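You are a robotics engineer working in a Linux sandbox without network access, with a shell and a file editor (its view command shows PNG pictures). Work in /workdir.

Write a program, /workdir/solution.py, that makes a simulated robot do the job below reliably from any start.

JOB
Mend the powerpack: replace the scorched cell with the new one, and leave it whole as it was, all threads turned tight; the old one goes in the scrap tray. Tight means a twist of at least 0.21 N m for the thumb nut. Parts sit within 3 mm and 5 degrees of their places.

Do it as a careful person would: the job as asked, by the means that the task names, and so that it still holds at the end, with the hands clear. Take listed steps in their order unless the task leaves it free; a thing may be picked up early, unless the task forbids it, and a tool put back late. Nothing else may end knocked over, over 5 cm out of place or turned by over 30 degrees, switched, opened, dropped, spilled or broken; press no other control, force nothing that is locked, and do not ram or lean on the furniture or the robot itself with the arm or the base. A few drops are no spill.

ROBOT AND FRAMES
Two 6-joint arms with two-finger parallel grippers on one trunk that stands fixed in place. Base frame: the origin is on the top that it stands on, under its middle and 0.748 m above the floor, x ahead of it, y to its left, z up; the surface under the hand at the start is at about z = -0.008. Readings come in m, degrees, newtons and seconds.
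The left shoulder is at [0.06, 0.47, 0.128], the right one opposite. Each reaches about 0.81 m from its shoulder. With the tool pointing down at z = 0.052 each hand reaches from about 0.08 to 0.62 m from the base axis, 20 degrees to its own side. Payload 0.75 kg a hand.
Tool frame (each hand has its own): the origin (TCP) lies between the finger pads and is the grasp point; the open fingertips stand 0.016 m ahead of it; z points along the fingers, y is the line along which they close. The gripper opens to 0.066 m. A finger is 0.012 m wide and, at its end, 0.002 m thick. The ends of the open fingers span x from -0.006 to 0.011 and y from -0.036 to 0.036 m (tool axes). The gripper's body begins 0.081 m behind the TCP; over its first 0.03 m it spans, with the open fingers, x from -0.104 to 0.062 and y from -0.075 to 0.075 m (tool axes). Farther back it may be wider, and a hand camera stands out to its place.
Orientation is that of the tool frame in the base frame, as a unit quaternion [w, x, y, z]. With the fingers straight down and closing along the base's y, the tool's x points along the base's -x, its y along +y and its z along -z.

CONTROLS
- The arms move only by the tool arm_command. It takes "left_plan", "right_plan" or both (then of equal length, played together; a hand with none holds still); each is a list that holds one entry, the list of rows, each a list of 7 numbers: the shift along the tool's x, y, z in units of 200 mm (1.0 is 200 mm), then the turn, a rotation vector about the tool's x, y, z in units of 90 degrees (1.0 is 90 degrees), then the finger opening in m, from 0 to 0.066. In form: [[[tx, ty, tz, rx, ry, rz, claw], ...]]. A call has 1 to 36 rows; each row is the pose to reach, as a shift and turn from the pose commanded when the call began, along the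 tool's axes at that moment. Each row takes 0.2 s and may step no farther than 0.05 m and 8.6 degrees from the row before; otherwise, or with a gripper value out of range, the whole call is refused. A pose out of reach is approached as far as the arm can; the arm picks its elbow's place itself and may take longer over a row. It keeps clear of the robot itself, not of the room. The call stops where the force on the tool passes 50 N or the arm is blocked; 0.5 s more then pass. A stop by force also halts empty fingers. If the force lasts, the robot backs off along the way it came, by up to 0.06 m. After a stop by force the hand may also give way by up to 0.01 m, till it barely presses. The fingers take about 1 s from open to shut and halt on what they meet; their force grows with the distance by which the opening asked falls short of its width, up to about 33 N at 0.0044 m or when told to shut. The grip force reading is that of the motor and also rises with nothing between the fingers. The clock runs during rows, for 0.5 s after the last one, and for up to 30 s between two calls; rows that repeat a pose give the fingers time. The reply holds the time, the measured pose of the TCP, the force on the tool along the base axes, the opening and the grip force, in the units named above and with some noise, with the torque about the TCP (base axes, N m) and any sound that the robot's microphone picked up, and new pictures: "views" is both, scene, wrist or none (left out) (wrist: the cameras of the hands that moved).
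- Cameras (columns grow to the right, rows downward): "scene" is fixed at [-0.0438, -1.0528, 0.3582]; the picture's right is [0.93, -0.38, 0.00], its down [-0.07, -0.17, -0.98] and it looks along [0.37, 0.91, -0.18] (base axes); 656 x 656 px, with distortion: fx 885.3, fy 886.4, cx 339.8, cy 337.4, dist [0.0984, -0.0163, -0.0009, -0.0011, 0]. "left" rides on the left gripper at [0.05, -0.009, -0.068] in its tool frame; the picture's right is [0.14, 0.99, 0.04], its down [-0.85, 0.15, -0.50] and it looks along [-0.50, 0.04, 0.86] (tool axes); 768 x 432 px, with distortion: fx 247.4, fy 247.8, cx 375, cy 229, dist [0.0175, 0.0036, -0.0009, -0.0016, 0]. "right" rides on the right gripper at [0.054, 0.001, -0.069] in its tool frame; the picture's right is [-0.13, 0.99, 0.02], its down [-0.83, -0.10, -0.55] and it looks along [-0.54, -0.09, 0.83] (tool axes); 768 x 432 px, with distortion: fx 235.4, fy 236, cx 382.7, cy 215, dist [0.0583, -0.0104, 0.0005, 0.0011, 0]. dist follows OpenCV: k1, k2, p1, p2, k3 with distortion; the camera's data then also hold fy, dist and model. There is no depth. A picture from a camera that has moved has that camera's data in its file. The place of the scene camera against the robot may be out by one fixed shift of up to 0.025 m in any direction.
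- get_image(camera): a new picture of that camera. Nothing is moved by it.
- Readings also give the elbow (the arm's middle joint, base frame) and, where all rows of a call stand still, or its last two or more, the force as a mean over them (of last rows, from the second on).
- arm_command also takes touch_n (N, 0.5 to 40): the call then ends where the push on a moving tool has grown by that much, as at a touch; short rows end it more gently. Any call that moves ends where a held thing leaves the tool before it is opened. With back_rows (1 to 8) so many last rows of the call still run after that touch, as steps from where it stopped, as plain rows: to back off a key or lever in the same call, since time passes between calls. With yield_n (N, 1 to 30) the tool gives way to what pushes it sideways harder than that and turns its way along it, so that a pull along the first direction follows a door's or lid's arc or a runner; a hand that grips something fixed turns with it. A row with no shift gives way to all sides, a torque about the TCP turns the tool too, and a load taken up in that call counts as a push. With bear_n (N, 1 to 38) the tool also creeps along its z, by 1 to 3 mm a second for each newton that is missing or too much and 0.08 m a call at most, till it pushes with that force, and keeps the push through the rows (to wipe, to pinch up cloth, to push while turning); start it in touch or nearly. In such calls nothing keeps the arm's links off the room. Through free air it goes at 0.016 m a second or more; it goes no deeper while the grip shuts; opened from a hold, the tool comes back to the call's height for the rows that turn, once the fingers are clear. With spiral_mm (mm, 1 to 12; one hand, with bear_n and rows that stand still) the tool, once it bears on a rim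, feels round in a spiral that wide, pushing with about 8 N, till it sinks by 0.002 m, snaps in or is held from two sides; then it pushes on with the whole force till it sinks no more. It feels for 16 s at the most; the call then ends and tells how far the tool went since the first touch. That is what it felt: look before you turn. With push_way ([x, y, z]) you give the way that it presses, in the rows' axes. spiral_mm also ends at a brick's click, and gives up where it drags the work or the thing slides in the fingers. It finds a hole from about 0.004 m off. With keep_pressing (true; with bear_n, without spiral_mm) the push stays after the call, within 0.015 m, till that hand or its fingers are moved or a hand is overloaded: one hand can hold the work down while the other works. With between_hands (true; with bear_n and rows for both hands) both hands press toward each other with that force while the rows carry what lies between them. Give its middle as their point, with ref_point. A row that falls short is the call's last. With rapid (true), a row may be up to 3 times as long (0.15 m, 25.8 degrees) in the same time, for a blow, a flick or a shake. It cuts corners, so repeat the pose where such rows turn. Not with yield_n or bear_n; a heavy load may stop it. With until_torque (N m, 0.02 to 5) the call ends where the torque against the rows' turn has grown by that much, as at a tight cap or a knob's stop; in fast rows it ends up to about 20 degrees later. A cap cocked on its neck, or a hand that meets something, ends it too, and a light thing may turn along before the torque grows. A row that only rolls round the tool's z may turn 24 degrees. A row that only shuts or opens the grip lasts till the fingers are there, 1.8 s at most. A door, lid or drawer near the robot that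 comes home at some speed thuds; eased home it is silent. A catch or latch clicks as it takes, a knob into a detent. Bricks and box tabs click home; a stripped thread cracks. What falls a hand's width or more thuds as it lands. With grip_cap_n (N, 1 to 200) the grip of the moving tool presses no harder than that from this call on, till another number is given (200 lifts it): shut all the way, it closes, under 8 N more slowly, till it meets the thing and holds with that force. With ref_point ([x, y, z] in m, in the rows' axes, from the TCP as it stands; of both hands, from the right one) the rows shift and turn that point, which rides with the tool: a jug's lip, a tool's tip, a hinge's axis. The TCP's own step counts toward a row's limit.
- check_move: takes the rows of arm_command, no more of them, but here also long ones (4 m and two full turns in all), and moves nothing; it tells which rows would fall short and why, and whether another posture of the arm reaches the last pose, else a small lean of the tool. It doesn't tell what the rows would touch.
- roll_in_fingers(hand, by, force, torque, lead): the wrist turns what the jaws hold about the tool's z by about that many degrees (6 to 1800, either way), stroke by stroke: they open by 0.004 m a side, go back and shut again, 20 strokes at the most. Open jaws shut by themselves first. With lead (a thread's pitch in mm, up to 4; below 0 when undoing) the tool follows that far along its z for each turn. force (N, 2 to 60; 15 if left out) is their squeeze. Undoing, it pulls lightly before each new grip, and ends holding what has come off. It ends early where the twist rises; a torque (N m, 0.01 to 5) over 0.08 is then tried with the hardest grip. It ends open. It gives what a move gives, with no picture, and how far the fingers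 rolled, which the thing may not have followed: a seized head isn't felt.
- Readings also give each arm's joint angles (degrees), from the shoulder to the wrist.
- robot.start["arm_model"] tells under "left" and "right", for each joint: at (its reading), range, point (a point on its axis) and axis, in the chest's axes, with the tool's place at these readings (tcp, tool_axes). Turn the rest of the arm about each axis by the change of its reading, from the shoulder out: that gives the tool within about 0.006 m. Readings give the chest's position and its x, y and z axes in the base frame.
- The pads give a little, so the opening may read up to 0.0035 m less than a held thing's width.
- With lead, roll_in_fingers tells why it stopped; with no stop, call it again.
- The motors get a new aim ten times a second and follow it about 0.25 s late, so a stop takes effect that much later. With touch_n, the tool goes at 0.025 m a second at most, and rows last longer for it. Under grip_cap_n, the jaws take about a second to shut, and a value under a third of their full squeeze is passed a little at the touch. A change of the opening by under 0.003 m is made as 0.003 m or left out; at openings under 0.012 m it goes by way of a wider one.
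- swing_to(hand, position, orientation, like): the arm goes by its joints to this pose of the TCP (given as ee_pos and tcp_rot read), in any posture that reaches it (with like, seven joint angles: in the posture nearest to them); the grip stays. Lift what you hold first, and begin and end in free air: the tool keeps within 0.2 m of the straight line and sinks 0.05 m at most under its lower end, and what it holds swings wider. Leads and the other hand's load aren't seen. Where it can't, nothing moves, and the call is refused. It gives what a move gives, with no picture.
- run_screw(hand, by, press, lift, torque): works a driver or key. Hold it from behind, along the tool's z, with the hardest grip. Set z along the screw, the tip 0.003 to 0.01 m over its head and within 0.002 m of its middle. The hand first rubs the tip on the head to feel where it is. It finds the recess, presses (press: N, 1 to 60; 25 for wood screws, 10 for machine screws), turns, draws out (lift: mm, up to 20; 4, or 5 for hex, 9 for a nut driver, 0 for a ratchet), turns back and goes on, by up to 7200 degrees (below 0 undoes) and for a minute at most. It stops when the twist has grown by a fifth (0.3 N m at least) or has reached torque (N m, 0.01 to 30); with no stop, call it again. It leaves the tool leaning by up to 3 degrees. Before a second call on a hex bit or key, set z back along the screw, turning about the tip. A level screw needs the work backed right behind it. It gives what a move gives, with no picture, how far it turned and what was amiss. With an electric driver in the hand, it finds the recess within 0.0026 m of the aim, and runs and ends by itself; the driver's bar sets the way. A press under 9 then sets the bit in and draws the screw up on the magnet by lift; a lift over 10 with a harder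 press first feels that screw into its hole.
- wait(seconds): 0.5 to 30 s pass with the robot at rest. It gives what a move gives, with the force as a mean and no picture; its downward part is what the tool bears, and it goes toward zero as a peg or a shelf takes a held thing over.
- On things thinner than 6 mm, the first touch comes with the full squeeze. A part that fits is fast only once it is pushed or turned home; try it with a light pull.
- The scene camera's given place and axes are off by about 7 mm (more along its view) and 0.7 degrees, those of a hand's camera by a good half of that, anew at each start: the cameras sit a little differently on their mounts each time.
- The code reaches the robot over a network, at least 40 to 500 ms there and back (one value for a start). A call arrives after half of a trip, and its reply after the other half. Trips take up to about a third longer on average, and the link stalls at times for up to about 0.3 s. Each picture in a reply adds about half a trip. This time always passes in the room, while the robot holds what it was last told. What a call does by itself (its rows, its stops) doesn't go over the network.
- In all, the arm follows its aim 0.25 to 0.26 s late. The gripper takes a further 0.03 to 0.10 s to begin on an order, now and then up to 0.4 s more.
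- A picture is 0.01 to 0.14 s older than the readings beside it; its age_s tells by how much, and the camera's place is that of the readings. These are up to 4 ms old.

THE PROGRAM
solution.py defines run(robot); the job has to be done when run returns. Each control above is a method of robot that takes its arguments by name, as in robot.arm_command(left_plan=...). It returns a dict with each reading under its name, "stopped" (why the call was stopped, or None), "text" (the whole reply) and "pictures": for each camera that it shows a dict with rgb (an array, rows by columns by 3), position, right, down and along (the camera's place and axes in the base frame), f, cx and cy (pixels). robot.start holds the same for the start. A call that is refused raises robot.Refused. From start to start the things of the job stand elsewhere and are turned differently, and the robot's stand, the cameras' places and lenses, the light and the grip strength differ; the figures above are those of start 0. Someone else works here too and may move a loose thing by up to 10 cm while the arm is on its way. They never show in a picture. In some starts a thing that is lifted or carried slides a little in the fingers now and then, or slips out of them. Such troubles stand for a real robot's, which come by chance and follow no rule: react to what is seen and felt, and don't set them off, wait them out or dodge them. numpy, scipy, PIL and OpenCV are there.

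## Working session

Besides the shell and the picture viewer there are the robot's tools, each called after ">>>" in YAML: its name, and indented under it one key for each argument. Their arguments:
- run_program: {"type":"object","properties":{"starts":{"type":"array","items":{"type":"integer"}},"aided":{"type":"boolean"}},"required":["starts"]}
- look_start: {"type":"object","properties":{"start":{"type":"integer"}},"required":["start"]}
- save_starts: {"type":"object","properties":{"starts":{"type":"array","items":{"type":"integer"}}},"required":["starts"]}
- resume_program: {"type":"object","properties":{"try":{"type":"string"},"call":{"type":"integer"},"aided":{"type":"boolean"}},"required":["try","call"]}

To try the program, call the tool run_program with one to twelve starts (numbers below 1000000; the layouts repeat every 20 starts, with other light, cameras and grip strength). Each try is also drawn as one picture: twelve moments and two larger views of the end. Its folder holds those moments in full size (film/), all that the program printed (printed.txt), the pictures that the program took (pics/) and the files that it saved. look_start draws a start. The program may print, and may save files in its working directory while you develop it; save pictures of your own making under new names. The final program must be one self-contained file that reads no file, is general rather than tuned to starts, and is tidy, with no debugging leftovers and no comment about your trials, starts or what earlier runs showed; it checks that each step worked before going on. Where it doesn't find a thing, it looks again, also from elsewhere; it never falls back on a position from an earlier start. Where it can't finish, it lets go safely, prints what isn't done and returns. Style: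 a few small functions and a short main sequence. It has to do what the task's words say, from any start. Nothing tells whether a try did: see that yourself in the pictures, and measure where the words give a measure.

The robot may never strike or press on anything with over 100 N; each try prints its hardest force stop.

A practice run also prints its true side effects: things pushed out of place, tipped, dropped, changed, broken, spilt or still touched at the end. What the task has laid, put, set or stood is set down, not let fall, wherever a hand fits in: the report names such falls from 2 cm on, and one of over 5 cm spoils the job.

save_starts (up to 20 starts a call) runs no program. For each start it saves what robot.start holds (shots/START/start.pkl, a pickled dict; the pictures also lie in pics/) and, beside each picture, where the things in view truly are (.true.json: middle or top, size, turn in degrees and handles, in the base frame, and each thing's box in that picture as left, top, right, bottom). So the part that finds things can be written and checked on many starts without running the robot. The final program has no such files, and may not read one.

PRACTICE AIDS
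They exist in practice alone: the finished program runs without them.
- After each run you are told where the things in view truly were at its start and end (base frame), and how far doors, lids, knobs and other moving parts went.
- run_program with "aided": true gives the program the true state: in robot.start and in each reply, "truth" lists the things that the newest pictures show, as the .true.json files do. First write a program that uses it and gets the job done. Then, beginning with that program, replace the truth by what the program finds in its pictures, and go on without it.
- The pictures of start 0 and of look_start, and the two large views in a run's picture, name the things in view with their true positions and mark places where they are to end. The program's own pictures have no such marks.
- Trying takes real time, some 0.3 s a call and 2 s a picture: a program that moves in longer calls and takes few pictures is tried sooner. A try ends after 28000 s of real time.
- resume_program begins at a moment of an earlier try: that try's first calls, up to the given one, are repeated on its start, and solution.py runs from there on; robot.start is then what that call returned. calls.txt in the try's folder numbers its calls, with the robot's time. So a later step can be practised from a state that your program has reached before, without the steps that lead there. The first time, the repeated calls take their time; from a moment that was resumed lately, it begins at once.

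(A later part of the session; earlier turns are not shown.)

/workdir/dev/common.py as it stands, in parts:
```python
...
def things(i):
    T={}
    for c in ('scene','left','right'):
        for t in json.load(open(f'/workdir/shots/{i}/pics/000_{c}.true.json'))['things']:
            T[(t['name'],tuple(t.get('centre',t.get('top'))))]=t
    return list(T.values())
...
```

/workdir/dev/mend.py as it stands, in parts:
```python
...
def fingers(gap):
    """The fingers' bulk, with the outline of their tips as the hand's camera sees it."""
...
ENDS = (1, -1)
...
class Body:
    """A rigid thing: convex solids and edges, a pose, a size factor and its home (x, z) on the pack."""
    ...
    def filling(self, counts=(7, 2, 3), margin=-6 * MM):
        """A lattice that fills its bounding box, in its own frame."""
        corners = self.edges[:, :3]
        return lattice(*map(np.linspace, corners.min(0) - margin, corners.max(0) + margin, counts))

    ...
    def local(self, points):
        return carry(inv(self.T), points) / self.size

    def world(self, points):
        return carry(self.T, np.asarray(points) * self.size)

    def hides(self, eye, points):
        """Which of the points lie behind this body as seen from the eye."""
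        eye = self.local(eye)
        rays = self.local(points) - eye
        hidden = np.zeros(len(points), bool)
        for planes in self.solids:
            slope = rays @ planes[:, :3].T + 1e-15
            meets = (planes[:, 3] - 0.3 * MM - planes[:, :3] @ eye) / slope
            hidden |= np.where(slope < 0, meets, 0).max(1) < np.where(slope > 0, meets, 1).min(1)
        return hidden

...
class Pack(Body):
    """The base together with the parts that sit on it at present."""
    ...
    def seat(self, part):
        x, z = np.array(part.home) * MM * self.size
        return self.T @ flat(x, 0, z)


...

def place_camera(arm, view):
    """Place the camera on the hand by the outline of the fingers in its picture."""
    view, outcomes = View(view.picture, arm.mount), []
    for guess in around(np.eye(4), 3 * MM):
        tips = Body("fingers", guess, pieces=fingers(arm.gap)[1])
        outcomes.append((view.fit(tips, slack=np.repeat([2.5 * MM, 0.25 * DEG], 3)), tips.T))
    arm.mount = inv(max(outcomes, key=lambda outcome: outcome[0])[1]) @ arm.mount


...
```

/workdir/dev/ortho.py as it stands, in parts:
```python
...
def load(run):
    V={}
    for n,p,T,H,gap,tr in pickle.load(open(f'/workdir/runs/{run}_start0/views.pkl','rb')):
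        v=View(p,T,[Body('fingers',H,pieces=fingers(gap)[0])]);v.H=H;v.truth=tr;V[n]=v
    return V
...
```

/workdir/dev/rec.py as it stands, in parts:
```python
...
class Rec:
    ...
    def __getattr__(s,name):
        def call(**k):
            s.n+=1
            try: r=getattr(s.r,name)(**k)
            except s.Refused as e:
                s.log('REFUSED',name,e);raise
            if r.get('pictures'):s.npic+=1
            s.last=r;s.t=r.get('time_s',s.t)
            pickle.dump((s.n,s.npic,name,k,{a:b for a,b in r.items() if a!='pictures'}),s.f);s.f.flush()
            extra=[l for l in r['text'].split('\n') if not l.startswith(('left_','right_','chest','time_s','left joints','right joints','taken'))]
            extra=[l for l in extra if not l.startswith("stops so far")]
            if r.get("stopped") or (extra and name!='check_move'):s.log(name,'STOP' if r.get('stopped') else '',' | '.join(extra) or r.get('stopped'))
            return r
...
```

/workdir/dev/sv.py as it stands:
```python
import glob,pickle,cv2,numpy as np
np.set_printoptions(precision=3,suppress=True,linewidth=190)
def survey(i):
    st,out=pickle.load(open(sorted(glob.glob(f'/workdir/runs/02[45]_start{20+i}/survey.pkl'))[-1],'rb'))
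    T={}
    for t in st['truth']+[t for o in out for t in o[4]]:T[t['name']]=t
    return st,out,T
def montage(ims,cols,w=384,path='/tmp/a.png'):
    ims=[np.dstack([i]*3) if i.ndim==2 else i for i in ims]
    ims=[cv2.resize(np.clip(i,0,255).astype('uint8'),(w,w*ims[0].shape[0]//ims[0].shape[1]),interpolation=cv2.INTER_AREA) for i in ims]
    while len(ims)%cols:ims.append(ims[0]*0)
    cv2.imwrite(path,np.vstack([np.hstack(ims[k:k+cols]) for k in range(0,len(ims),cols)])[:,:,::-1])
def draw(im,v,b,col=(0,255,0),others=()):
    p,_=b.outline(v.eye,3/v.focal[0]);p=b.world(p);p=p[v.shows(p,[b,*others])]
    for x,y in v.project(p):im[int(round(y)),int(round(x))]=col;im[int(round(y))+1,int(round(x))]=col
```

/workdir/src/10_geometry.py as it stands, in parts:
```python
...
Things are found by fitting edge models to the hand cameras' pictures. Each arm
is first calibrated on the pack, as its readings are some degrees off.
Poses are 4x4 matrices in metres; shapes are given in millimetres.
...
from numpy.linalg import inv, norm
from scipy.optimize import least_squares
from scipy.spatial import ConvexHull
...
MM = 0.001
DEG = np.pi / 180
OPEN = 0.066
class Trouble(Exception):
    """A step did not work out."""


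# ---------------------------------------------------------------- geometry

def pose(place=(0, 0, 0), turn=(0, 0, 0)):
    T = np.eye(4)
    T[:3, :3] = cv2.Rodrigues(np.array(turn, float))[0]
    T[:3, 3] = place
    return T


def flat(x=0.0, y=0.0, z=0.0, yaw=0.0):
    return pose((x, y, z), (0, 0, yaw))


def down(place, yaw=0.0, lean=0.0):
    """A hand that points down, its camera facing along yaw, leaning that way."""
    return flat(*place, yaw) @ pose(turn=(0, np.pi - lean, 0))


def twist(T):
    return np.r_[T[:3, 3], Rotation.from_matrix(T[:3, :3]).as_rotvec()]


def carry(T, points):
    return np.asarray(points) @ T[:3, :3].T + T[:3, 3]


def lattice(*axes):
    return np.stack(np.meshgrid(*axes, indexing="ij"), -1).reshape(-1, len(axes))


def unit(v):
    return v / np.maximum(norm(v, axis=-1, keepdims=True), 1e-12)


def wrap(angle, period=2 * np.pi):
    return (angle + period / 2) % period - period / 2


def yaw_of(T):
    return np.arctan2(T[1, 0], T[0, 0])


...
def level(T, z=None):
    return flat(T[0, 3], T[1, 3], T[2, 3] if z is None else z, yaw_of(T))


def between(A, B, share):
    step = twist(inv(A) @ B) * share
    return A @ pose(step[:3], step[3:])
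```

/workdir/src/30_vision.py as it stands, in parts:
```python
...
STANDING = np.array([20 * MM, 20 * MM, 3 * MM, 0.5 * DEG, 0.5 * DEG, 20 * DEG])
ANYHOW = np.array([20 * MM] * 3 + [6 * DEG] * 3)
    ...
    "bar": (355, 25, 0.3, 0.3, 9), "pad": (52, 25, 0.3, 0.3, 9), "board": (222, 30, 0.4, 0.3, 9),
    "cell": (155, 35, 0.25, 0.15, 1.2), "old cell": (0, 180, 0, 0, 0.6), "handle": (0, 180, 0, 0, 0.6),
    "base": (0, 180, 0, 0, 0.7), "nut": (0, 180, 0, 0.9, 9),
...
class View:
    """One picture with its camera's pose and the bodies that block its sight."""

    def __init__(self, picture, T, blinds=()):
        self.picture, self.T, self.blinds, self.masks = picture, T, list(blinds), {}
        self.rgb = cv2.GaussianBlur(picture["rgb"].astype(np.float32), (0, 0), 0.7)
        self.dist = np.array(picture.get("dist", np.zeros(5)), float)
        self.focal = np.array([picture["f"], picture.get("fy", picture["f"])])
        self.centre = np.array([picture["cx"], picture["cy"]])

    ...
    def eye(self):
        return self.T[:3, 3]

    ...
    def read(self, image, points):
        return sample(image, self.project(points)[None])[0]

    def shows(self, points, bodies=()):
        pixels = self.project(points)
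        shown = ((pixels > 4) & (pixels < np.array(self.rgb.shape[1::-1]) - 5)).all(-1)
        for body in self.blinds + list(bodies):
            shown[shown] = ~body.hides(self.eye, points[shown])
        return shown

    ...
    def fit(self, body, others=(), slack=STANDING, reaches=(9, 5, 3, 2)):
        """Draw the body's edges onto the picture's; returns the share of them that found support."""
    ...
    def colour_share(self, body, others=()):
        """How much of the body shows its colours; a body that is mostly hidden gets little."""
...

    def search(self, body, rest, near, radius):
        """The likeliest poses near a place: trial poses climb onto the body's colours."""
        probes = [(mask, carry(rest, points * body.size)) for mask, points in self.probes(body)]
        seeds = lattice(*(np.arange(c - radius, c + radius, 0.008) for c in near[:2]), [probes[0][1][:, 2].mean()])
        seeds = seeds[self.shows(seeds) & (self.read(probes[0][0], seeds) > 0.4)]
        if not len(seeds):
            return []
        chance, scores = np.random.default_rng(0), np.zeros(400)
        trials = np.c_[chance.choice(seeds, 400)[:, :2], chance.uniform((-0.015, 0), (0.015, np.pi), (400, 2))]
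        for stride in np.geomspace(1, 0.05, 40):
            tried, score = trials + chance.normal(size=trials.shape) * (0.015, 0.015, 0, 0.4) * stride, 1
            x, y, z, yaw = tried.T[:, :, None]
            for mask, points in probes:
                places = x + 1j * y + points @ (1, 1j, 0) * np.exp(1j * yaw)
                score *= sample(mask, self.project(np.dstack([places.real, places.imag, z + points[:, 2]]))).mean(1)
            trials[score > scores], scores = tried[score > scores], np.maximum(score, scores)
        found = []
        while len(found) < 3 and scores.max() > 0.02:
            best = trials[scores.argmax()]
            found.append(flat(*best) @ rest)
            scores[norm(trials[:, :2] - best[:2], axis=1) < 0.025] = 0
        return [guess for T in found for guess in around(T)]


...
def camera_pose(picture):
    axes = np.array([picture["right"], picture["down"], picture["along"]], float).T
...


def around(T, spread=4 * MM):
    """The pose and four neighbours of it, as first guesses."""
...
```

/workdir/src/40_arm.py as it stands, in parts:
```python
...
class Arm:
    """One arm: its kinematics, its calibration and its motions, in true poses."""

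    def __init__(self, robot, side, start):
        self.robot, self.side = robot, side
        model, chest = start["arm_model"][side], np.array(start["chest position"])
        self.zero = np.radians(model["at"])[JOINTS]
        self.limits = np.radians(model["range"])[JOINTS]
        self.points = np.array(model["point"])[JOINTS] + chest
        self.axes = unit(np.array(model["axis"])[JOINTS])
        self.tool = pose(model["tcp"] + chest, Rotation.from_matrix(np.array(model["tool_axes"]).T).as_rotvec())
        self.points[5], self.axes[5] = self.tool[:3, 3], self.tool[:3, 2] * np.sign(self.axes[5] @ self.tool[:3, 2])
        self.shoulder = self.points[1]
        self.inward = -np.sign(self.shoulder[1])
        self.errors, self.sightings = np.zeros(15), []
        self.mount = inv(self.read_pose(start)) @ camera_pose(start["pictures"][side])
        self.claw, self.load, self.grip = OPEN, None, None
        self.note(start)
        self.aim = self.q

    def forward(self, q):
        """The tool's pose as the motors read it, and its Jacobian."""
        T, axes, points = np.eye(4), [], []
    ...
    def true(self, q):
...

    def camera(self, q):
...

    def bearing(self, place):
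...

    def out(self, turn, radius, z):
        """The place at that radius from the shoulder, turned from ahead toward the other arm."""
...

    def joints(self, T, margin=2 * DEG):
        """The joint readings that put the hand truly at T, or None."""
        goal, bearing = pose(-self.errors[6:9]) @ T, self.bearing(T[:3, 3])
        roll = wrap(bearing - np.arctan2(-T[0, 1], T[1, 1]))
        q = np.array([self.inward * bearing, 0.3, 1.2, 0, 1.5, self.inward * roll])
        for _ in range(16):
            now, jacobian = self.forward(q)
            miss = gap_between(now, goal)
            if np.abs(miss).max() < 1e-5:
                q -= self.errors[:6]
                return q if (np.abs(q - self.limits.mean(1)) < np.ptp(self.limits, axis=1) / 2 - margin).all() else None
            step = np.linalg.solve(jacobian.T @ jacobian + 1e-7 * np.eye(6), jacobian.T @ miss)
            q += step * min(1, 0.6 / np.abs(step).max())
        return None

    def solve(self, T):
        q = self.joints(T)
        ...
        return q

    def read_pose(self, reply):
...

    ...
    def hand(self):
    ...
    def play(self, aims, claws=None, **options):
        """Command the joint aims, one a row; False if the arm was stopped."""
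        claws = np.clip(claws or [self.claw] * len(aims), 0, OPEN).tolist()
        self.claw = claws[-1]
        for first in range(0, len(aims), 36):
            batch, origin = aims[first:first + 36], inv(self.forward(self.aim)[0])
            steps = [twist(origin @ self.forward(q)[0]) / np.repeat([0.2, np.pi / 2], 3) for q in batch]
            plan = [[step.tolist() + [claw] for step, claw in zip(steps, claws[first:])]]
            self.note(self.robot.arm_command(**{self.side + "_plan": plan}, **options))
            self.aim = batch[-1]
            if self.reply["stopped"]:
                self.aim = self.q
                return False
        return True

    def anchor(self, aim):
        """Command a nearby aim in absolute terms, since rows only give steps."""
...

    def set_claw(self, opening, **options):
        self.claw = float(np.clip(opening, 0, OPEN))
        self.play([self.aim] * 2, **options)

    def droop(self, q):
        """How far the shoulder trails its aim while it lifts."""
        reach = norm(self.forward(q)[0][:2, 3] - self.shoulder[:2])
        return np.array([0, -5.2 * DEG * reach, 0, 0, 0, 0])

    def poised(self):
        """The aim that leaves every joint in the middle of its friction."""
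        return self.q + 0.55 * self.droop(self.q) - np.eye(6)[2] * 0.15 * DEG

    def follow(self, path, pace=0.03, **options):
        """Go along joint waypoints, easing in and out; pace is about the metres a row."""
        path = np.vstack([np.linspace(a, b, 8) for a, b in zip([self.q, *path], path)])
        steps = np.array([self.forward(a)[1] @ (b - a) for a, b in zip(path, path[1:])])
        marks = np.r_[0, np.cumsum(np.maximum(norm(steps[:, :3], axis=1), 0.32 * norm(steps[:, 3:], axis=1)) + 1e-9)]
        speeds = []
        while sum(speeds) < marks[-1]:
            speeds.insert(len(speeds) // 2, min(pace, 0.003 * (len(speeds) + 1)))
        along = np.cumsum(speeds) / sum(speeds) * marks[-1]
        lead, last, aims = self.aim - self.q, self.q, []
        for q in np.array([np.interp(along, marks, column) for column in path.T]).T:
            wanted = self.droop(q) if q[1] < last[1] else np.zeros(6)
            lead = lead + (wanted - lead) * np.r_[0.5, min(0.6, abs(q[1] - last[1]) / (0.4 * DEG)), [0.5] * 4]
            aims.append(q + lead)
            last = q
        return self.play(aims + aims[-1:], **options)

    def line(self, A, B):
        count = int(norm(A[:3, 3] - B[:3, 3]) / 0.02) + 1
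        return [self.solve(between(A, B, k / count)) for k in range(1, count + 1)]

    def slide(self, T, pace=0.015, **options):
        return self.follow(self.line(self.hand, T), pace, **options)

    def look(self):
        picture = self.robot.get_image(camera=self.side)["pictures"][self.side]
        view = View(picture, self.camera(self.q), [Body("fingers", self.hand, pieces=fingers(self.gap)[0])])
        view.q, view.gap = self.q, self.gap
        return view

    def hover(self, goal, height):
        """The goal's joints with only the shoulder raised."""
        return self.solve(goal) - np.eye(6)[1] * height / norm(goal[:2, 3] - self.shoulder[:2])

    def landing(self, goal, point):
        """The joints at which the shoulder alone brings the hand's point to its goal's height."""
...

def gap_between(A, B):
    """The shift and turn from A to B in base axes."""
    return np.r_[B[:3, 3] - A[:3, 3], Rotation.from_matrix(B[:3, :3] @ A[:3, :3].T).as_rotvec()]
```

```bash
cd /workdir && python - <<'E'
import re
def sub(f,a,b):
    s=open(f).read();assert s.count(a)==1,(f,a,s.count(a));open(f,'w').write(s.replace(a,b))
f='src/10_geometry.py'
sub(f,'from scipy.optimize','from scipy.ndimage import distance_transform_edt, map_coordinates\nfrom scipy.optimize')
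sub(f,'''def between(A, B, share):''','''def apart(A, B):
    return norm(A[:2, 3] - B[:2, 3])


def gap_between(A, B):
    """The shift and turn from A to B in base axes."""
    return np.r_[B[:3, 3] - A[:3, 3], Rotation.from_matrix(B[:3, :3] @ A[:3, :3].T).as_rotvec()]


def between(A, B, share):''')
f='src/20_shapes.py'
sub(f,'''    def hides(self, eye, points):''','''    def distance(self, points):
        """How near the points come to the boxes round its pieces."""
        points = self.local(points).reshape(-1, 3)
        return self.size * min(norm(points - points.clip(edges[:, :3].min(0), edges[:, :3].max(0)), axis=1).min()
                               for planes, edges in self.pieces if planes is not None)

    def hides(self, eye, points):''')
f='src/30_vision.py'
sub(f,'''    def search(self, body, rest, near, radius):
        """The likeliest poses near a place: trial poses climb onto the body's colours."""
        probes = [(mask, carry(rest, points * body.size)) for mask, points in self.probes(body)]
        seeds = lattice(*(np.arange(c - radius, c + radius, 0.008) for c in near[:2]), [probes[0][1][:, 2].mean()])
''','''    def search(self, body, radius, rise):
        """The likeliest poses near the body's last place: trial poses climb onto its colours."""
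        rest = flat(z=body.T[2, 3], yaw=yaw_of(body.T))
        probes = [(mask, carry(rest, points * body.size)) for mask, points in self.probes(body)]
        seeds = lattice(*(c + np.arange(-radius, radius, 0.008) for c in body.T[:2, 3]), [probes[0][1][:, 2].mean()])
''')
sub(f,'chance.uniform((-0.015, 0), (0.015, np.pi), (400, 2))','chance.uniform((-rise, 0), (rise, np.pi), (400, 2))')
sub(f,'found.append(flat(*best) @ rest)','found.append(flat(*best[:3], wrap(best[3], np.pi)) @ rest)')
sub(f,'''        return [guess for T in found for guess in around(T)]
''','''        return found

    def find(self, body, others=(), radius=0.15, slack=STANDING):
        """Seek the body at its last place and round it; returns the score."""
        places = [T for T in self.search(body, radius, 0.75 * slack[2])
                  if all(other.distance(T[:3, 3]) > 5 * MM for other in others)]
        return self.match(body, [guess for T in [body.T] + places for guess in around(T)], others, slack)
''')
f='src/40_arm.py'
s=open(f).read();s=s[:s.index('def gap_between')];open(f,'w').write(s)
sub(f,'''SHAKE =''','''SHOULDER, ELBOW, ROLL = np.eye(6)[[1, 2, 5]]
REACH = 0.585
PRESS = 1.0 * DEG
SHAKE =''')
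sub(f,'''    def __init__(self, robot, side, start):
        self.robot, self.side = robot, side
''','''    def __init__(self, robot, side, lean):
        self.robot, self.side, self.lean, start = robot, side, lean, robot.start
''')
sub(f,'self.errors, self.sightings = np.zeros(15), []','self.errors = np.zeros(15)')
sub(f,'''    def joints(self, T, margin''','''    def wrist(self, T):
        """The way from the shoulder to the wrist."""
        return carry(T, (0, 0, -0.2)) - self.shoulder

    def within(self, T, z, radius=REACH):
        """The pose at that height, with the wrist drawn in to the radius, or as the arm's length demands."""
        T = flat(z=z - T[2, 3]) @ T
        wrist = self.wrist(T)
        span = np.clip(norm(wrist[:2]), 0.2, min(radius, np.sqrt(REACH ** 2 - wrist[2] ** 2)))
        return flat(*(unit(wrist[:2]) * span - wrist[:2])) @ T

    def joints(self, T, margin''')
sub(f,'''        """Command the joint aims, one a row; False if the arm was stopped."""
''','''        """Command the joint aims, one a row."""
''')
sub(f,'''                self.aim = self.q
                return False
        return True
''','''                self.aim = self.q
                raise Stopped(self.reply["stopped"])
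''')
sub('src/10_geometry.py','''    """A step did not work out."""
''','''    """A step did not work out."""


class Stopped(Trouble):
    """A motion was cut short."""
''')
sub(f,'''    def set_claw(self, opening, **options):
        self.claw = float(np.clip(opening, 0, OPEN))
        self.play([self.aim] * 2, **options)
''','''    def set_claw(self, opening):
        self.play([self.poised()] * 3, [self.claw, opening, opening])
''')
sub(f,'''        reach = norm(self.forward(q)[0][:2, 3] - self.shoulder[:2])
        return np.array([0, -5.2 * DEG * reach, 0, 0, 0, 0])''','''        return -5.2 * DEG * SHOULDER * norm(self.forward(q)[0][:2, 3] - self.shoulder[:2])''')
sub(f,'''np.eye(6)[2] * 0.15 * DEG
''','''0.15 * DEG * ELBOW

    def rests(self):
        """Whether something bears the hand up."""
        return self.aim[1] - self.q[1] > 0.3 * DEG
''')
sub(f,'def follow(self, path, pace=0.03, **options):','def follow(self, path, pace=0.03):')
sub(f,'return self.play(aims + aims[-1:], **options)','self.play(aims + aims[-1:])')
sub(f,'''    def line(self, A, B):
        count = int(norm(A[:3, 3] - B[:3, 3]) / 0.02) + 1
        return [self.solve(between(A, B, k / count)) for k in range(1, count + 1)]

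    def slide(self, T, pace=0.015, **options):
        return self.follow(self.line(self.hand, T), pace, **options)

    def look(self):
        picture = self.robot.get_image(camera=self.side)["pictures"][self.side]
        view = View(picture, self.camera(self.q), [Body("fingers", self.hand, pieces=fingers(self.gap)[0])])
        view.q, view.gap = self.q, self.gap
        return view
''','''    def slide(self, T):
        """Go slowly and in a straight line."""
        count = int(norm(self.hand[:3, 3] - T[:3, 3]) / 0.02) + 1
        self.follow([self.solve(between(self.hand, T, k / count)) for k in range(1, count + 1)], 0.008)

    def look(self):
        view = View(self.robot.get_image(camera=self.side)["pictures"][self.side])
        view.q, view.gap = self.q, self.gap
        return self.place(view)

    def place(self, view):
        """Give the view its pose by the present calibration."""
        view.T, view.blinds = self.camera(view.q), [Body("fingers", self.true(view.q), pieces=fingers(view.gap)[0])]
        return view
''')
sub('src/30_vision.py','''    def __init__(self, picture, T, blinds=()):
        self.picture, self.T, self.blinds, self.masks = picture, T, list(blinds), {}''','''    def __init__(self, picture, T=None):
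        self.picture, self.T, self.blinds, self.masks = picture, T, [], {}''')
sub(f,'np.eye(6)[1] * height','SHOULDER * height')
sub(f,'''                return True
            middle''','''                return
            middle''')
s=open(f).read();s=s[:s.index('        return False\n\n    def dip')]+'''
    def dip(self, goal, point=(0, 0, 0), press=-0.8 * DEG):
        """Lower the shoulder alone to the goal's height, or till the hand rests; press is an angle beyond."""
        start, end = self.poised(), self.poised()
        end[1] = self.landing(goal, point)[1] + press
        for _ in range(4):
            self.play([*np.linspace(start, end, int(abs(end[1] - start[1]) / (0.4 * DEG)) + 2), end])
            missing = self.landing(goal, point) - self.q
            if missing[1] < 0.1 * DEG or self.rests():
                return
            start, end = end, end + missing

    def wiggle(self):
        """Circle and twist the hand a little with the wrist."""
        t = np.arange(36)
        shifts = np.array([5 * MM * np.cos(t), 5 * MM * np.sin(t), 2.5 * DEG * np.sin(0.62 * t)])
        turns = np.linalg.solve(self.forward(self.q)[1][[0, 1, 5], 3:], shifts * np.minimum(t, 35 - t).clip(0, 10) / 10)
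        self.play(self.aim + np.pad(turns.T, ((0, 0), (3, 0))))


''';open(f,'w').write(s)
E
cat > src/45_calib.py <<'E'
# ---------------------------------------------------------------- calibration

DOUBTS = np.r_[np.array([2, 1, 1.5, 3, 3, 3]) * DEG, np.array([3, 3, 3, 1.2, 0.5, 0.5]) * MM, [0.3 * DEG] * 3,
               0.1, 0.1, 0.01, 0.5, 0.05]


def place_camera(arm, views):
    """Place the camera on the hand by the outline of the fingers in its pictures."""
    shifts = []
    for view in views:
        bare, outcomes = View(view.picture, arm.mount), []
        for guess in around(np.eye(4), 3 * MM):
            tips = Body("fingers", guess, pieces=fingers(view.gap)[1])
            outcomes.append((bare.fit(tips, slack=np.repeat([2.5 * MM, 0.25 * DEG], 3)), *twist(tips.T)))
        shifts.append(max(outcomes)[1:])
    arm.mount = inv(pose(*np.median(shifts, axis=0).reshape(2, 3))) @ arm.mount


def adjust(arm, pack, sightings, measure):
    """Choose the arm's errors so that its sightings agree; with measure, the pack's place and size too."""
    first, middle = level(pack.T, 0), flat(z=0.1)
    doubts = DOUBTS[:20 if measure else 15]

    def misses(x):
        arm.errors, found = x[:15], [x / doubts]
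        if measure:
            pack.T, pack.size = first @ flat(*x[15:19]), 1 + x[19]
        for q, seen in sightings:
            seen = flat(*seen[:3, 3] * (pack.size - 1)) @ seen @ middle
            noise = np.repeat([0.5 * MM, 0.25 * DEG], 3) * max(norm(seen[:3, 3]) / 0.25, 1) ** 2
            found.append(twist(inv(pack.T @ middle) @ arm.camera(q) @ seen) / noise)
        return np.concatenate(found)

    left = misses(least_squares(misses, 0 * doubts, x_scale=doubts, loss="soft_l1", f_scale=2).x)
    return norm(left[len(doubts):].reshape(-1, 6), axis=1)


def calibrate(arm, pack, views, measure, seek=False):
    """Calibrate the arm on those views that show the pack, leaving out the ones that disagree."""
    found = []
    for view in map(arm.place, views):
        ghost = copy(pack)
        score = view.find(ghost, (), 0.35, ANYHOW) if seek else view.match(ghost, around(pack.T), (), ANYHOW)
        found += [(score, view, ghost.T)] * bool(score)
    if seek and measure and found:
        pack.T = max(found, key=lambda outcome: outcome[0])[2]
    sightings = []
    for _, view, T in found:
        seen = inv(view.T) @ T @ flat(yaw=np.pi * (T[:3, 0] @ pack.T[:3, 0] < 0))
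        sightings.append((view.q, flat(*seen[:3, 3] * (1 / pack.size - 1)) @ seen))
    while len(sightings) >= 2:
        misses = adjust(arm, pack, sightings, measure)
        if misses.max() < 6:
            return
        del sightings[misses.argmax()]
    raise Trouble(f"the {arm.side} camera does not see the pack")


E
cat > src/50_bench.py <<'E'
# ---------------------------------------------------------------- the bench

ROOM = 0.022
VOXEL = 0.01
AXES = np.arange(-0.15, 0.8, VOXEL), np.arange(-0.63, 0.631, VOXEL), np.arange(0, 0.5, VOXEL)
HAND = MM * np.vstack([lattice(*map(np.linspace, *box)) for box in (
    ((-104, -75, -170), (62, 75, -81), (7, 6, 2)), ((30, -25, -80), (90, 25, -55), (3, 3, 2)),
    ((-20, -62, -60), (28, 62, -35), (3, 6, 2)), ((-5, -22, -10), (12, 22, 15), (2, 3, 2)))])
HOLDS = {  # the fingertips' height on the thing, its width there, the opening for it, the turns it may be held at
    "bar": (1.5, 36, 52, [0]), "pad": (3, 36, 52, [0]), "board": (-2, 40, 56, [0]), "hood": (76, 56, 70, [0]),
    "handle": (15, 24, 42, [0]), "pack": (122, 24, 46, [0]), "nut": (4, 27, 36, range(0, 360, 45)),
    "cell": (46, 18, 40, range(0, 360, 20)), "old cell": (46, 18, 40, range(0, 360, 20)),
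}


def roomiest(options, room, enough=ROOM):
    """The first of the options that has room enough, or else the one with the most."""
    most, choice = 2 * MM, None
    for option in options:
        gap = room(option)
        if gap >= enough:
            return option
        if gap > most:
            most, choice = gap, option
    if choice is None:
        raise Trouble("there is no room for the hand")
    return choice


def hold_on(arm, part, T, yaw):
    """The hand's pose that holds the part at T, turned by yaw against it."""
    place = carry(T, (0, 0, (HOLDS[part.kind][0] * part.size + 15.5) * MM))
    return down(place, yaw_of(T) + yaw, arm.lean) @ flat(0 if part.kind == "nut" else -3 * MM)


class Bench:
    """The arms, the known things on the table, and a map of all else that stands there."""

    def __init__(self, robot):
        self.arms = self.left, self.right = Arm(robot, "left", 0), Arm(robot, "right", 25 * DEG)
        self.pack, self.tray, self.new, self.old = Pack(), Body("tray"), Body("cell"), None
        self.things, self.clutter, self.origin = [], None, None

    @property
    def table(self):
        return self.pack.T[2, 3] if self.origin is None else self.origin[2, 3]

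    def others(self, *bodies):
        return [thing for thing in self.things if thing not in bodies]

    def carve(self, views):
        """Map the clutter: space is free where bare table is seen through it."""
        ground = lattice(*AXES[:2], [self.table])
        heights = np.full((len(views), len(ground)), 1.0)
        for (view, height), z in product(zip(views, heights), AXES[2][28::-2]):
            free = view.read(view.bare, ground + (0, 0, z)) > 0.9
            free[free] = view.shows(ground[free] + (0, 0, z), self.things[1:])
            height[free] = z
        heights = heights.min(0)
        for thing in self.things:
            heights[(np.abs(thing.local(ground)) < thing.filling(margin=0.025).max(0)).all(1)] = 0
        for post in ((-0.01, 0), self.left.shoulder[:2], self.right.shoulder[:2]):
            heights[norm(ground[:, :2] - post, axis=1) < 0.05] = 1
        heights = np.pad(heights.reshape(len(AXES[0]), -1)[1:-1, 1:-1], 1, constant_values=1)
        self.clutter = distance_transform_edt(AXES[2] >= heights[..., None], VOXEL) - VOXEL / 2

    def room(self, points, *skip):
        """How near the points come to anything that stands on the table."""
        voxels = (points - (AXES[0][0], AXES[1][0], self.table)) / VOXEL
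        return min([map_coordinates(self.clutter, voxels.T, order=1, mode="nearest").min()]
                   + [thing.distance(points) for thing in self.others(*skip)])

    def hand_room(self, arm, T, *skip):
        """The room round the hand at T; it counts as less near the ends of the arm's reach."""
        wrist = arm.wrist(T)
        spare = min(ROOM + 1.3 * (REACH - norm(wrist)), norm(wrist[:2]) - 0.17)
        return min(spare, self.room(carry(T, HAND), *skip)) if spare > 0 and arm.joints(T, 8 * DEG) is not None else 0

    def yaws(self, arm, part, T):
        """The turns at which the part at T can be held, those that face away from the shoulder first."""
        return sorted(np.radians(HOLDS[part.kind][3]), key=lambda yaw: -np.cos(yaw_of(T) + yaw - arm.bearing(T[:3, 3])))

    def access(self, arm, part, T, *skip):
        """The room that the hand has to hold the part at T, and the turn for it."""
        best = 0, 0
        for yaw in self.yaws(arm, part, T):
            if best[0] < ROOM:
                best = max(best, (self.hand_room(arm, hold_on(arm, part, T, yaw), part, *skip), yaw))
        return best

    def spot(self, part, arms):
        """A free place for the part that these arms reach, well away from the pack."""
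        places = lattice(np.arange(0.04, 0.6, 0.02), np.arange(-0.52, 0.53, 0.015), [self.table],
                         np.radians([0] if len(HOLDS[part.kind][3]) > 1 else range(-150, 31, 30)))
        for arm in arms:
            radii = norm(places[:, :2] - arm.shoulder[:2], axis=1)
            places = places[(radii > 0.24) & (radii < (0.48 if len(arms) == 1 else 0.57 + 0.2 * arm.lean))]
        places = places[np.argsort(0.03 * np.abs(places[:, 3]) - places[:, 1] + 0.1 * np.abs(places[:, 0] - 0.36))]

        def room(T):
            gap = self.room(carry(T, part.filling((10, 3, 2), 0) * part.size), part)
            return 0 if gap < ROOM / 2 else min(gap, *(self.access(arm, part, T)[0] for arm in arms))

        return roomiest((flat(*place) for place in places), room)

    def travel(self, arm, goal):
        """Rise, swing across at the lowest height that is clear, and come down to the goal."""
        start, points = arm.hand, HAND
        if arm.load:
            points = np.r_[HAND, carry(arm.grip, arm.load.filling((10, 3, 3), 0) * arm.load.size - (0, 0, 0.012))]
        low = max(start[2, 3], goal[2, 3])

        def swing(z, radius):
            ends = (start, REACH), (start, radius), (goal, radius), (goal, REACH)
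            return [arm.joints(arm.within(T, z, span), 0) for T, span in ends]

        def room(way):
            path = swing(*way)
            if any(q is None for q in path):
                return 0
            path = [q for a, b in zip(path, path[1:]) for q in np.linspace(a, b, int(norm(a - b) / 0.07) + 1)]
            return max(self.room(np.vstack([carry(arm.true(q), points) for q in path]), arm.load), way[0] / 100)

        way = roomiest([(z, radius) for radius in (REACH, 0.36, 0.28) for z in np.arange(low, max(low + MM, 0.35), 0.03)], room)
        up, back = ([arm.solve(arm.within(T, z)) for z in np.arange(T[2, 3], way[0], 0.03)[1:]] for T in (start, goal))
        arm.follow(up + swing(*way) + back[::-1] + [arm.solve(goal)])

    def park(self, *arms):
        for arm in arms:
            rest = down(arm.out(0, 0.25, 0.3))
            if norm(gap_between(arm.hand, rest)[:3]) > 0.04:
                self.travel(arm, rest)

    def view(self, arm, point, yaw, height=0.11, lean=0.0, back=0.25):
        """Look at the point from above, facing along yaw, from as near as there is room."""
        self.park(*(other for other in self.arms if other is not arm))
        T = down(point, yaw, lean) @ flat(back * height, 0, -height)
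        options = (arm.within(flat(*point, turn) @ flat(*-point) @ T, T[2, 3] + rise, norm(arm.wrist(T)[:2]) - draw)
                   for draw, rise, turn in lattice((0, 0.03, 0.06, 0.1, 0.15), (0, 0.03, 0.06, 0.1), (0, 0.4, -0.4)))
        self.travel(arm, roomiest(options, lambda option: self.hand_room(arm, option)))
        return arm.look()


E
cat > src/55_survey.py <<'E'
# ---------------------------------------------------------------- finding things

SWEEP = np.radians([(turn, 90, -12) for turn in (-5, 15, 35, 55, 75)]
                   + [(75, 30, 15), (75, -25, 20), (50, 20, 20), (30, 0, 0)])
CLOSE_UPS = np.radians([(0, 0), (60, 10), (110, -10), (150, 0), (30, -15), (0, 20), (-40, 15), (-80, -5), (-140, 0)])


def sweep(arm):
    """Pictures from high above the table; each time from slightly different places."""
    views, radius = [], 0.31 + 0.04 * (arm.reply["time_s"] % 1)
    for turn, facing, lean in SWEEP:
        arm.follow([arm.solve(down(arm.out(turn, radius, 0.32), arm.inward * (turn + facing), lean))])
        views.append(arm.look())
    arm.follow([arm.solve(down(arm.out(0, 0.25, 0.3)))])
    place_camera(arm, views)
    return views


def discover(bench, body, views):
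    """Put the body where most of the views agree that it stands."""
    found = []
    for view in views:
        body.T = flat(0.3, -0.05, bench.table)
        found.append((view.find(body, bench.things, 0.4), body.T))
    votes = [sum(score for score, other in found if apart(T, other) < 0.02) + own for own, T in found]
    if max(votes) < 1:
        raise Trouble(f"the {body.kind} is not to be seen")
    body.T = level(found[np.argmax(votes)][1], bench.table)
    bench.things.append(body)


def survey(bench):
    """Calibrate both arms on the pack, find the tray and the new cell, and map the rest."""
    left, right, pack = bench.left, bench.right, bench.pack
    for arm in bench.arms:
        arm.anchor(arm.q)
        arm.follow([arm.solve(T) for T in (arm.within(arm.hand, 0.32, 0.3), down(arm.out(0, 0.25, 0.3)))])
    rights, lefts = sweep(right), sweep(left)
    pack.T, bench.things = flat(0.3, 0.05), [pack]
    for seek in (True, False):
        calibrate(left, pack, lefts, True, seek)
    bench.carve(list(map(left.place, lefts)))
    top = pack.world((0, 0, 0.1))
    lefts += [bench.view(left, top, left.bearing(top) + turn, 0.13, lean) for turn, lean in CLOSE_UPS]
    calibrate(left, pack, lefts, True)
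    for seek in (True, False):
        calibrate(right, pack, rights, False, seek)
    pack.T = pack.T @ flat(yaw=np.pi * (np.cos(yaw_of(pack.T) - left.bearing(top)) < 0))
    for part in pack.parts + [bench.new]:
        part.size = pack.size
    views = [*map(left.place, lefts), *map(right.place, rights)]
    for body in (bench.tray, bench.new):
        discover(bench, body, views)
    bench.carve(views)
    bench.origin = pack.T


def locate(bench, arm, body):
    """Look at a thing from close by; if it is not at its place, look round for it."""
    for _ in range(3):
        last, top = body.T, body.world(body.filling().max(0) * (0, 0, 0.8))
        yaw = yaw_of(last) + bench.access(arm, body, last)[1] if body.kind in HOLDS else arm.bearing(top)
        views = (bench.view(arm, top, yaw + turn, height) for turn, height in ((0, 0.11), (0, 0.2), (2, 0.2), (-2, 0.2)))
        view = next((view for view in views if view.find(body, bench.others(body))), None)
        if view is None:
            break
        body.T = upright(body)
        if apart(body.T, last) < 0.015:
            return view
    raise Trouble(f"the {body.kind} is not to be seen")


def upright(body):
    """The body's pose without the tilt that a fit leaves, its top kept in place."""
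    top = flat(z=body.filling().max(0)[2] * body.size)
    return level(body.T @ top) @ inv(top)


def find_scorched(bench):
    """The one cell of the pack whose sleeve is not green."""
    pack, arm = bench.pack, bench.left
    locate(bench, arm, pack)
    middle = pack.world((0, 0, 0.06))
    for side in ENDS:
        view = bench.view(arm, middle, yaw_of(pack.T) + side * np.pi / 2, 0.11, back=0.7)
        shares = [view.colour_share(Body("cell", pack.seat(cell), pack.size)) for cell in pack.cells]
        least, next_least = sorted(shares)[:2]
        if least < 0.5 * next_least:
            return pack.cells[np.argmin(shares)]
    raise Trouble("no scorched cell is to be seen")


E
cat > dev/trace.py <<'E'
"""dev only: tracing wrapper round mend"""
import mend,pickle,numpy as np,cv2,os,time,functools,sys
from rec import Rec
from sv import draw
np.set_printoptions(precision=1,suppress=True,linewidth=250)
U=np.repeat([1e-3,np.pi/180],3);R=None;depth=[0]
def fmt(x):
    if isinstance(x,np.ndarray):return str(mend.twist(x)/U if x[2,2]>0 else np.r_[x[:3,3]*1e3,np.degrees(np.arctan2(-x[0,1],x[1,1]))]) if x.shape==(4,4) else str(x) if x.size<30 else '..'
    if isinstance(x,mend.Body):return x.kind
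    if isinstance(x,mend.Arm):return x.side
    if isinstance(x,(float,np.floating)):return f'{x:.3f}'
    return str(x) if isinstance(x,(int,str,bool,np.bool_)) else ''
def log(*a):R.log(' '*depth[0],*a)
def hook(owner,name,after=None,before=True):
    f=getattr(owner,name,None)
    if f is None:return
    @functools.wraps(f)
    def g(*a,**k):
        if before:log('>',name,*map(fmt,a),f't{R.t:.0f}')
        depth[0]+=1
        try:r=f(*a,**k)
        except mend.Trouble as e:
            if not hasattr(e,'told'):log('TROUBLE in',name,e);e.told=1
            raise
        finally:depth[0]-=1
        if after:
            s=after(r,*a,**k)
            if s:log(name,s)
        return r
    setattr(owner,name,g)
NAMES={'pack':'base','old cell':'scorch','tray':'tray','nut':'nut'}
def truth(b):
    ts=[t for t in R.truth_now if NAMES.get(b.kind,b.kind) in t['name']]
    if not ts:return ''
    t=min(ts,key=lambda t:np.linalg.norm(t['centre'][:2]-b.T[:2,3]))
    return f"err{(b.T[:3,3]-np.r_[t['centre'][:2],t['foot_top_z'][0]])*1e3} tilt{t['tilt']}"
def install(robot):
    global R
    R=Rec(robot);os.makedirs('ov',exist_ok=True);quiet=[0]
    look=mend.Arm.look
    def look2(a):
        v=look(a);v.n=R.npic;v.truth=R.truth_now
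        pickle.dump(dict(T=v.T,q=v.q,gap=v.gap,hand=a.hand,side=a.side,truth=v.truth,pic={k:x for k,x in v.picture.items() if k!='rgb'},png=cv2.imencode('.png',v.picture['rgb'])[1]),open(f'ov/{v.n}.pkl','wb'));return v
    mend.Arm.look=look2
    match=mend.View.match
    def match2(v,b,guesses,others=(),*a,**k):
        T0=b.T;s=match(v,b,guesses,others,*a,**k)
        if not hasattr(v,'im'):v.im=v.picture['rgb'].copy()
        if s or not quiet[0]:
            draw(v.im,v,b,(0,255,0) if s else (255,0,255),others);cv2.imwrite(f'ov/{v.n}.jpg',v.im[:,:,::-1],[1,92])
        if not quiet[0]:
            log('match',b.kind,f'{s:.2f} c{v.colour_share(b,others):.2f}','d',mend.twist(np.linalg.inv(T0)@b.T)/U,truth(b))
            with open(f'ov/{v.n}.pkl','ab') as f:pickle.dump((b,T0,guesses,others,a,k,s),f)
        return s
    mend.View.match=match2
    for n in('calibrate','discover'):
        def mk(f):
            def g(*a,**k):
                quiet[0]=1
                try:return f(*a,**k)
                finally:quiet[0]=0
            return g
        setattr(mend,n,mk(getattr(mend,n)))
    hook(mend,'adjust',lambda r,a,p,s,m:f'{a.side} {r}',False)
    hook(mend,'calibrate',lambda r,a,p,*k:f'{a.errors[:6]/U[3]} {a.errors[6:12]*1e3} {a.errors[12:]/U[3]} s{p.size:.3f} {fmt(p.T)} {truth(p)} '+str([round(t["size"][0]/.22,3) for t in R.truth_now if 'base' in t['name']]),False)
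    hook(mend,'discover',lambda r,B,b,v:f'{b.kind} {fmt(b.T)}',False)
    hook(mend,'place_camera',lambda r,a,v:f'{a.mount[:3,3]*1e3} given {(np.linalg.inv(a.read_pose(R.start))@mend.camera_pose(R.start["pictures"][a.side]))[:3,3]*1e3}',False)
    err=lambda r,a,G,p=(0,0,0),*x,**k:f'{mend.gap_between(G@mend.pose(p),a.hand@mend.pose(p))/U} lag{(a.aim-a.q)[1]/U[3]:.2f}'
    hook(mend.Arm,'dip',err,False);hook(mend.Arm,'slide',err,False)
    hook(mend.Arm,'wiggle',lambda r,a:fmt(a.hand),False)
    hook(mend.Arm,'set_claw',lambda r,a,o:not o and f'gap {a.gap}',False)
    hook(mend.Bench,'spot',lambda r,*a:fmt(r),False)
    hook(mend,'find_scorched',lambda r,*a:str(r.home),False)
    hook(mend,'stroke',lambda r,a,*x,**k:f'{fmt(a.hand)} gap {a.gap} lag{(a.aim-a.q)/U[3]}',False)
    hook(mend,'twist_home',lambda r,a,*x,**k:f'{r} {a.reply["left_wrist_torque"]} {fmt(a.hand)} gap {a.gap} lag{(a.aim-a.q)/U[3]}',False)
    for n in('locate','grasp','lay','enter','lift','set_down'):hook(mend,n)
    return R
def run(robot,resume=None,stop=99):
    R=install(robot);att=mend.attempt;k=[-1];first=0
    if resume:
        first=resume[1];R.n,R.npic,bench=pickle.load(open(f'/workdir/runs/{resume[0]}/state{first}.pkl','rb'))
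        for a in bench.arms:a.robot=R
        B=mend.Bench;init=B.__init__;B.__init__=lambda s,r:s.__dict__.update(bench.__dict__)
    def attempt(bench,step,*a):
        k[0]+=1
        if k[0]<first:return True
        for x in bench.arms:x.robot=None
        if bench.clutter is not None:bench.clutter=bench.clutter.astype('float32')
        pickle.dump((R.n,R.npic,bench),open(f'state{k[0]}.pkl','wb'))
        for x in bench.arms:x.robot=R
        if k[0]>=stop:return True
        log('=== STEP',k[0],step.__name__,*map(fmt,a),f't{R.t:.0f} cpu{time.process_time():.0f}');return att(bench,step,*a)
    mend.attempt=attempt
    mend.run(R);log('END',f't{R.t:.0f} cpu{time.process_time():.0f}')
E
mv dev/trace.py dev/tracing.py
python - <<'E'
f='/workdir/dev/rec.py';s=open(f).read()
s=s.replace("s.t=0\n","s.t=0;s.truth_now=[]\n",1).replace("if r.get('pictures'):s.npic+=1","if r.get('pictures'):s.npic+=1;s.truth_now=r.get('truth') or []").replace("'taken')","'taken','head')")
open(f,'w').write(s)
E
grep -h "STOP" runs/0[01]*/log.txt runs/02*/log.txt | cut -d' ' -f3- | sed -E 's/[0-9]+/N/g' | sort | uniq -c | cut -c1-260
```

```text
      2 arm_command STOP stopped in row N (left hand): the force on the tool passed its limit at N N (the readings are from after the stop); the commanded pose is now the measured one
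      2 arm_command STOP stopped in row N (left hand): the held thing left the tool; the commanded pose is now the measured one
      2 arm_command STOP stopped in row N (left hand): the torque grew by the amount asked; the commanded pose is now the measured one
      3 arm_command STOP stops so far: N, the hardest at N N | stopped in row N (left hand): the force on the tool passed its limit at N N (the readings are from after the stop); the commanded pose is now the measured one
      4 arm_command STOP the left tool went since the first touch: [N.N, N.N, -N.N] | stopped in row N (left hand): it sank and bears again, or is held from two sides; the commanded pose is now the measured one
      1 roll_in_fingers STOP fingers rolled: -N.N | strokes: N | stopped: the grip shut on nothing
```

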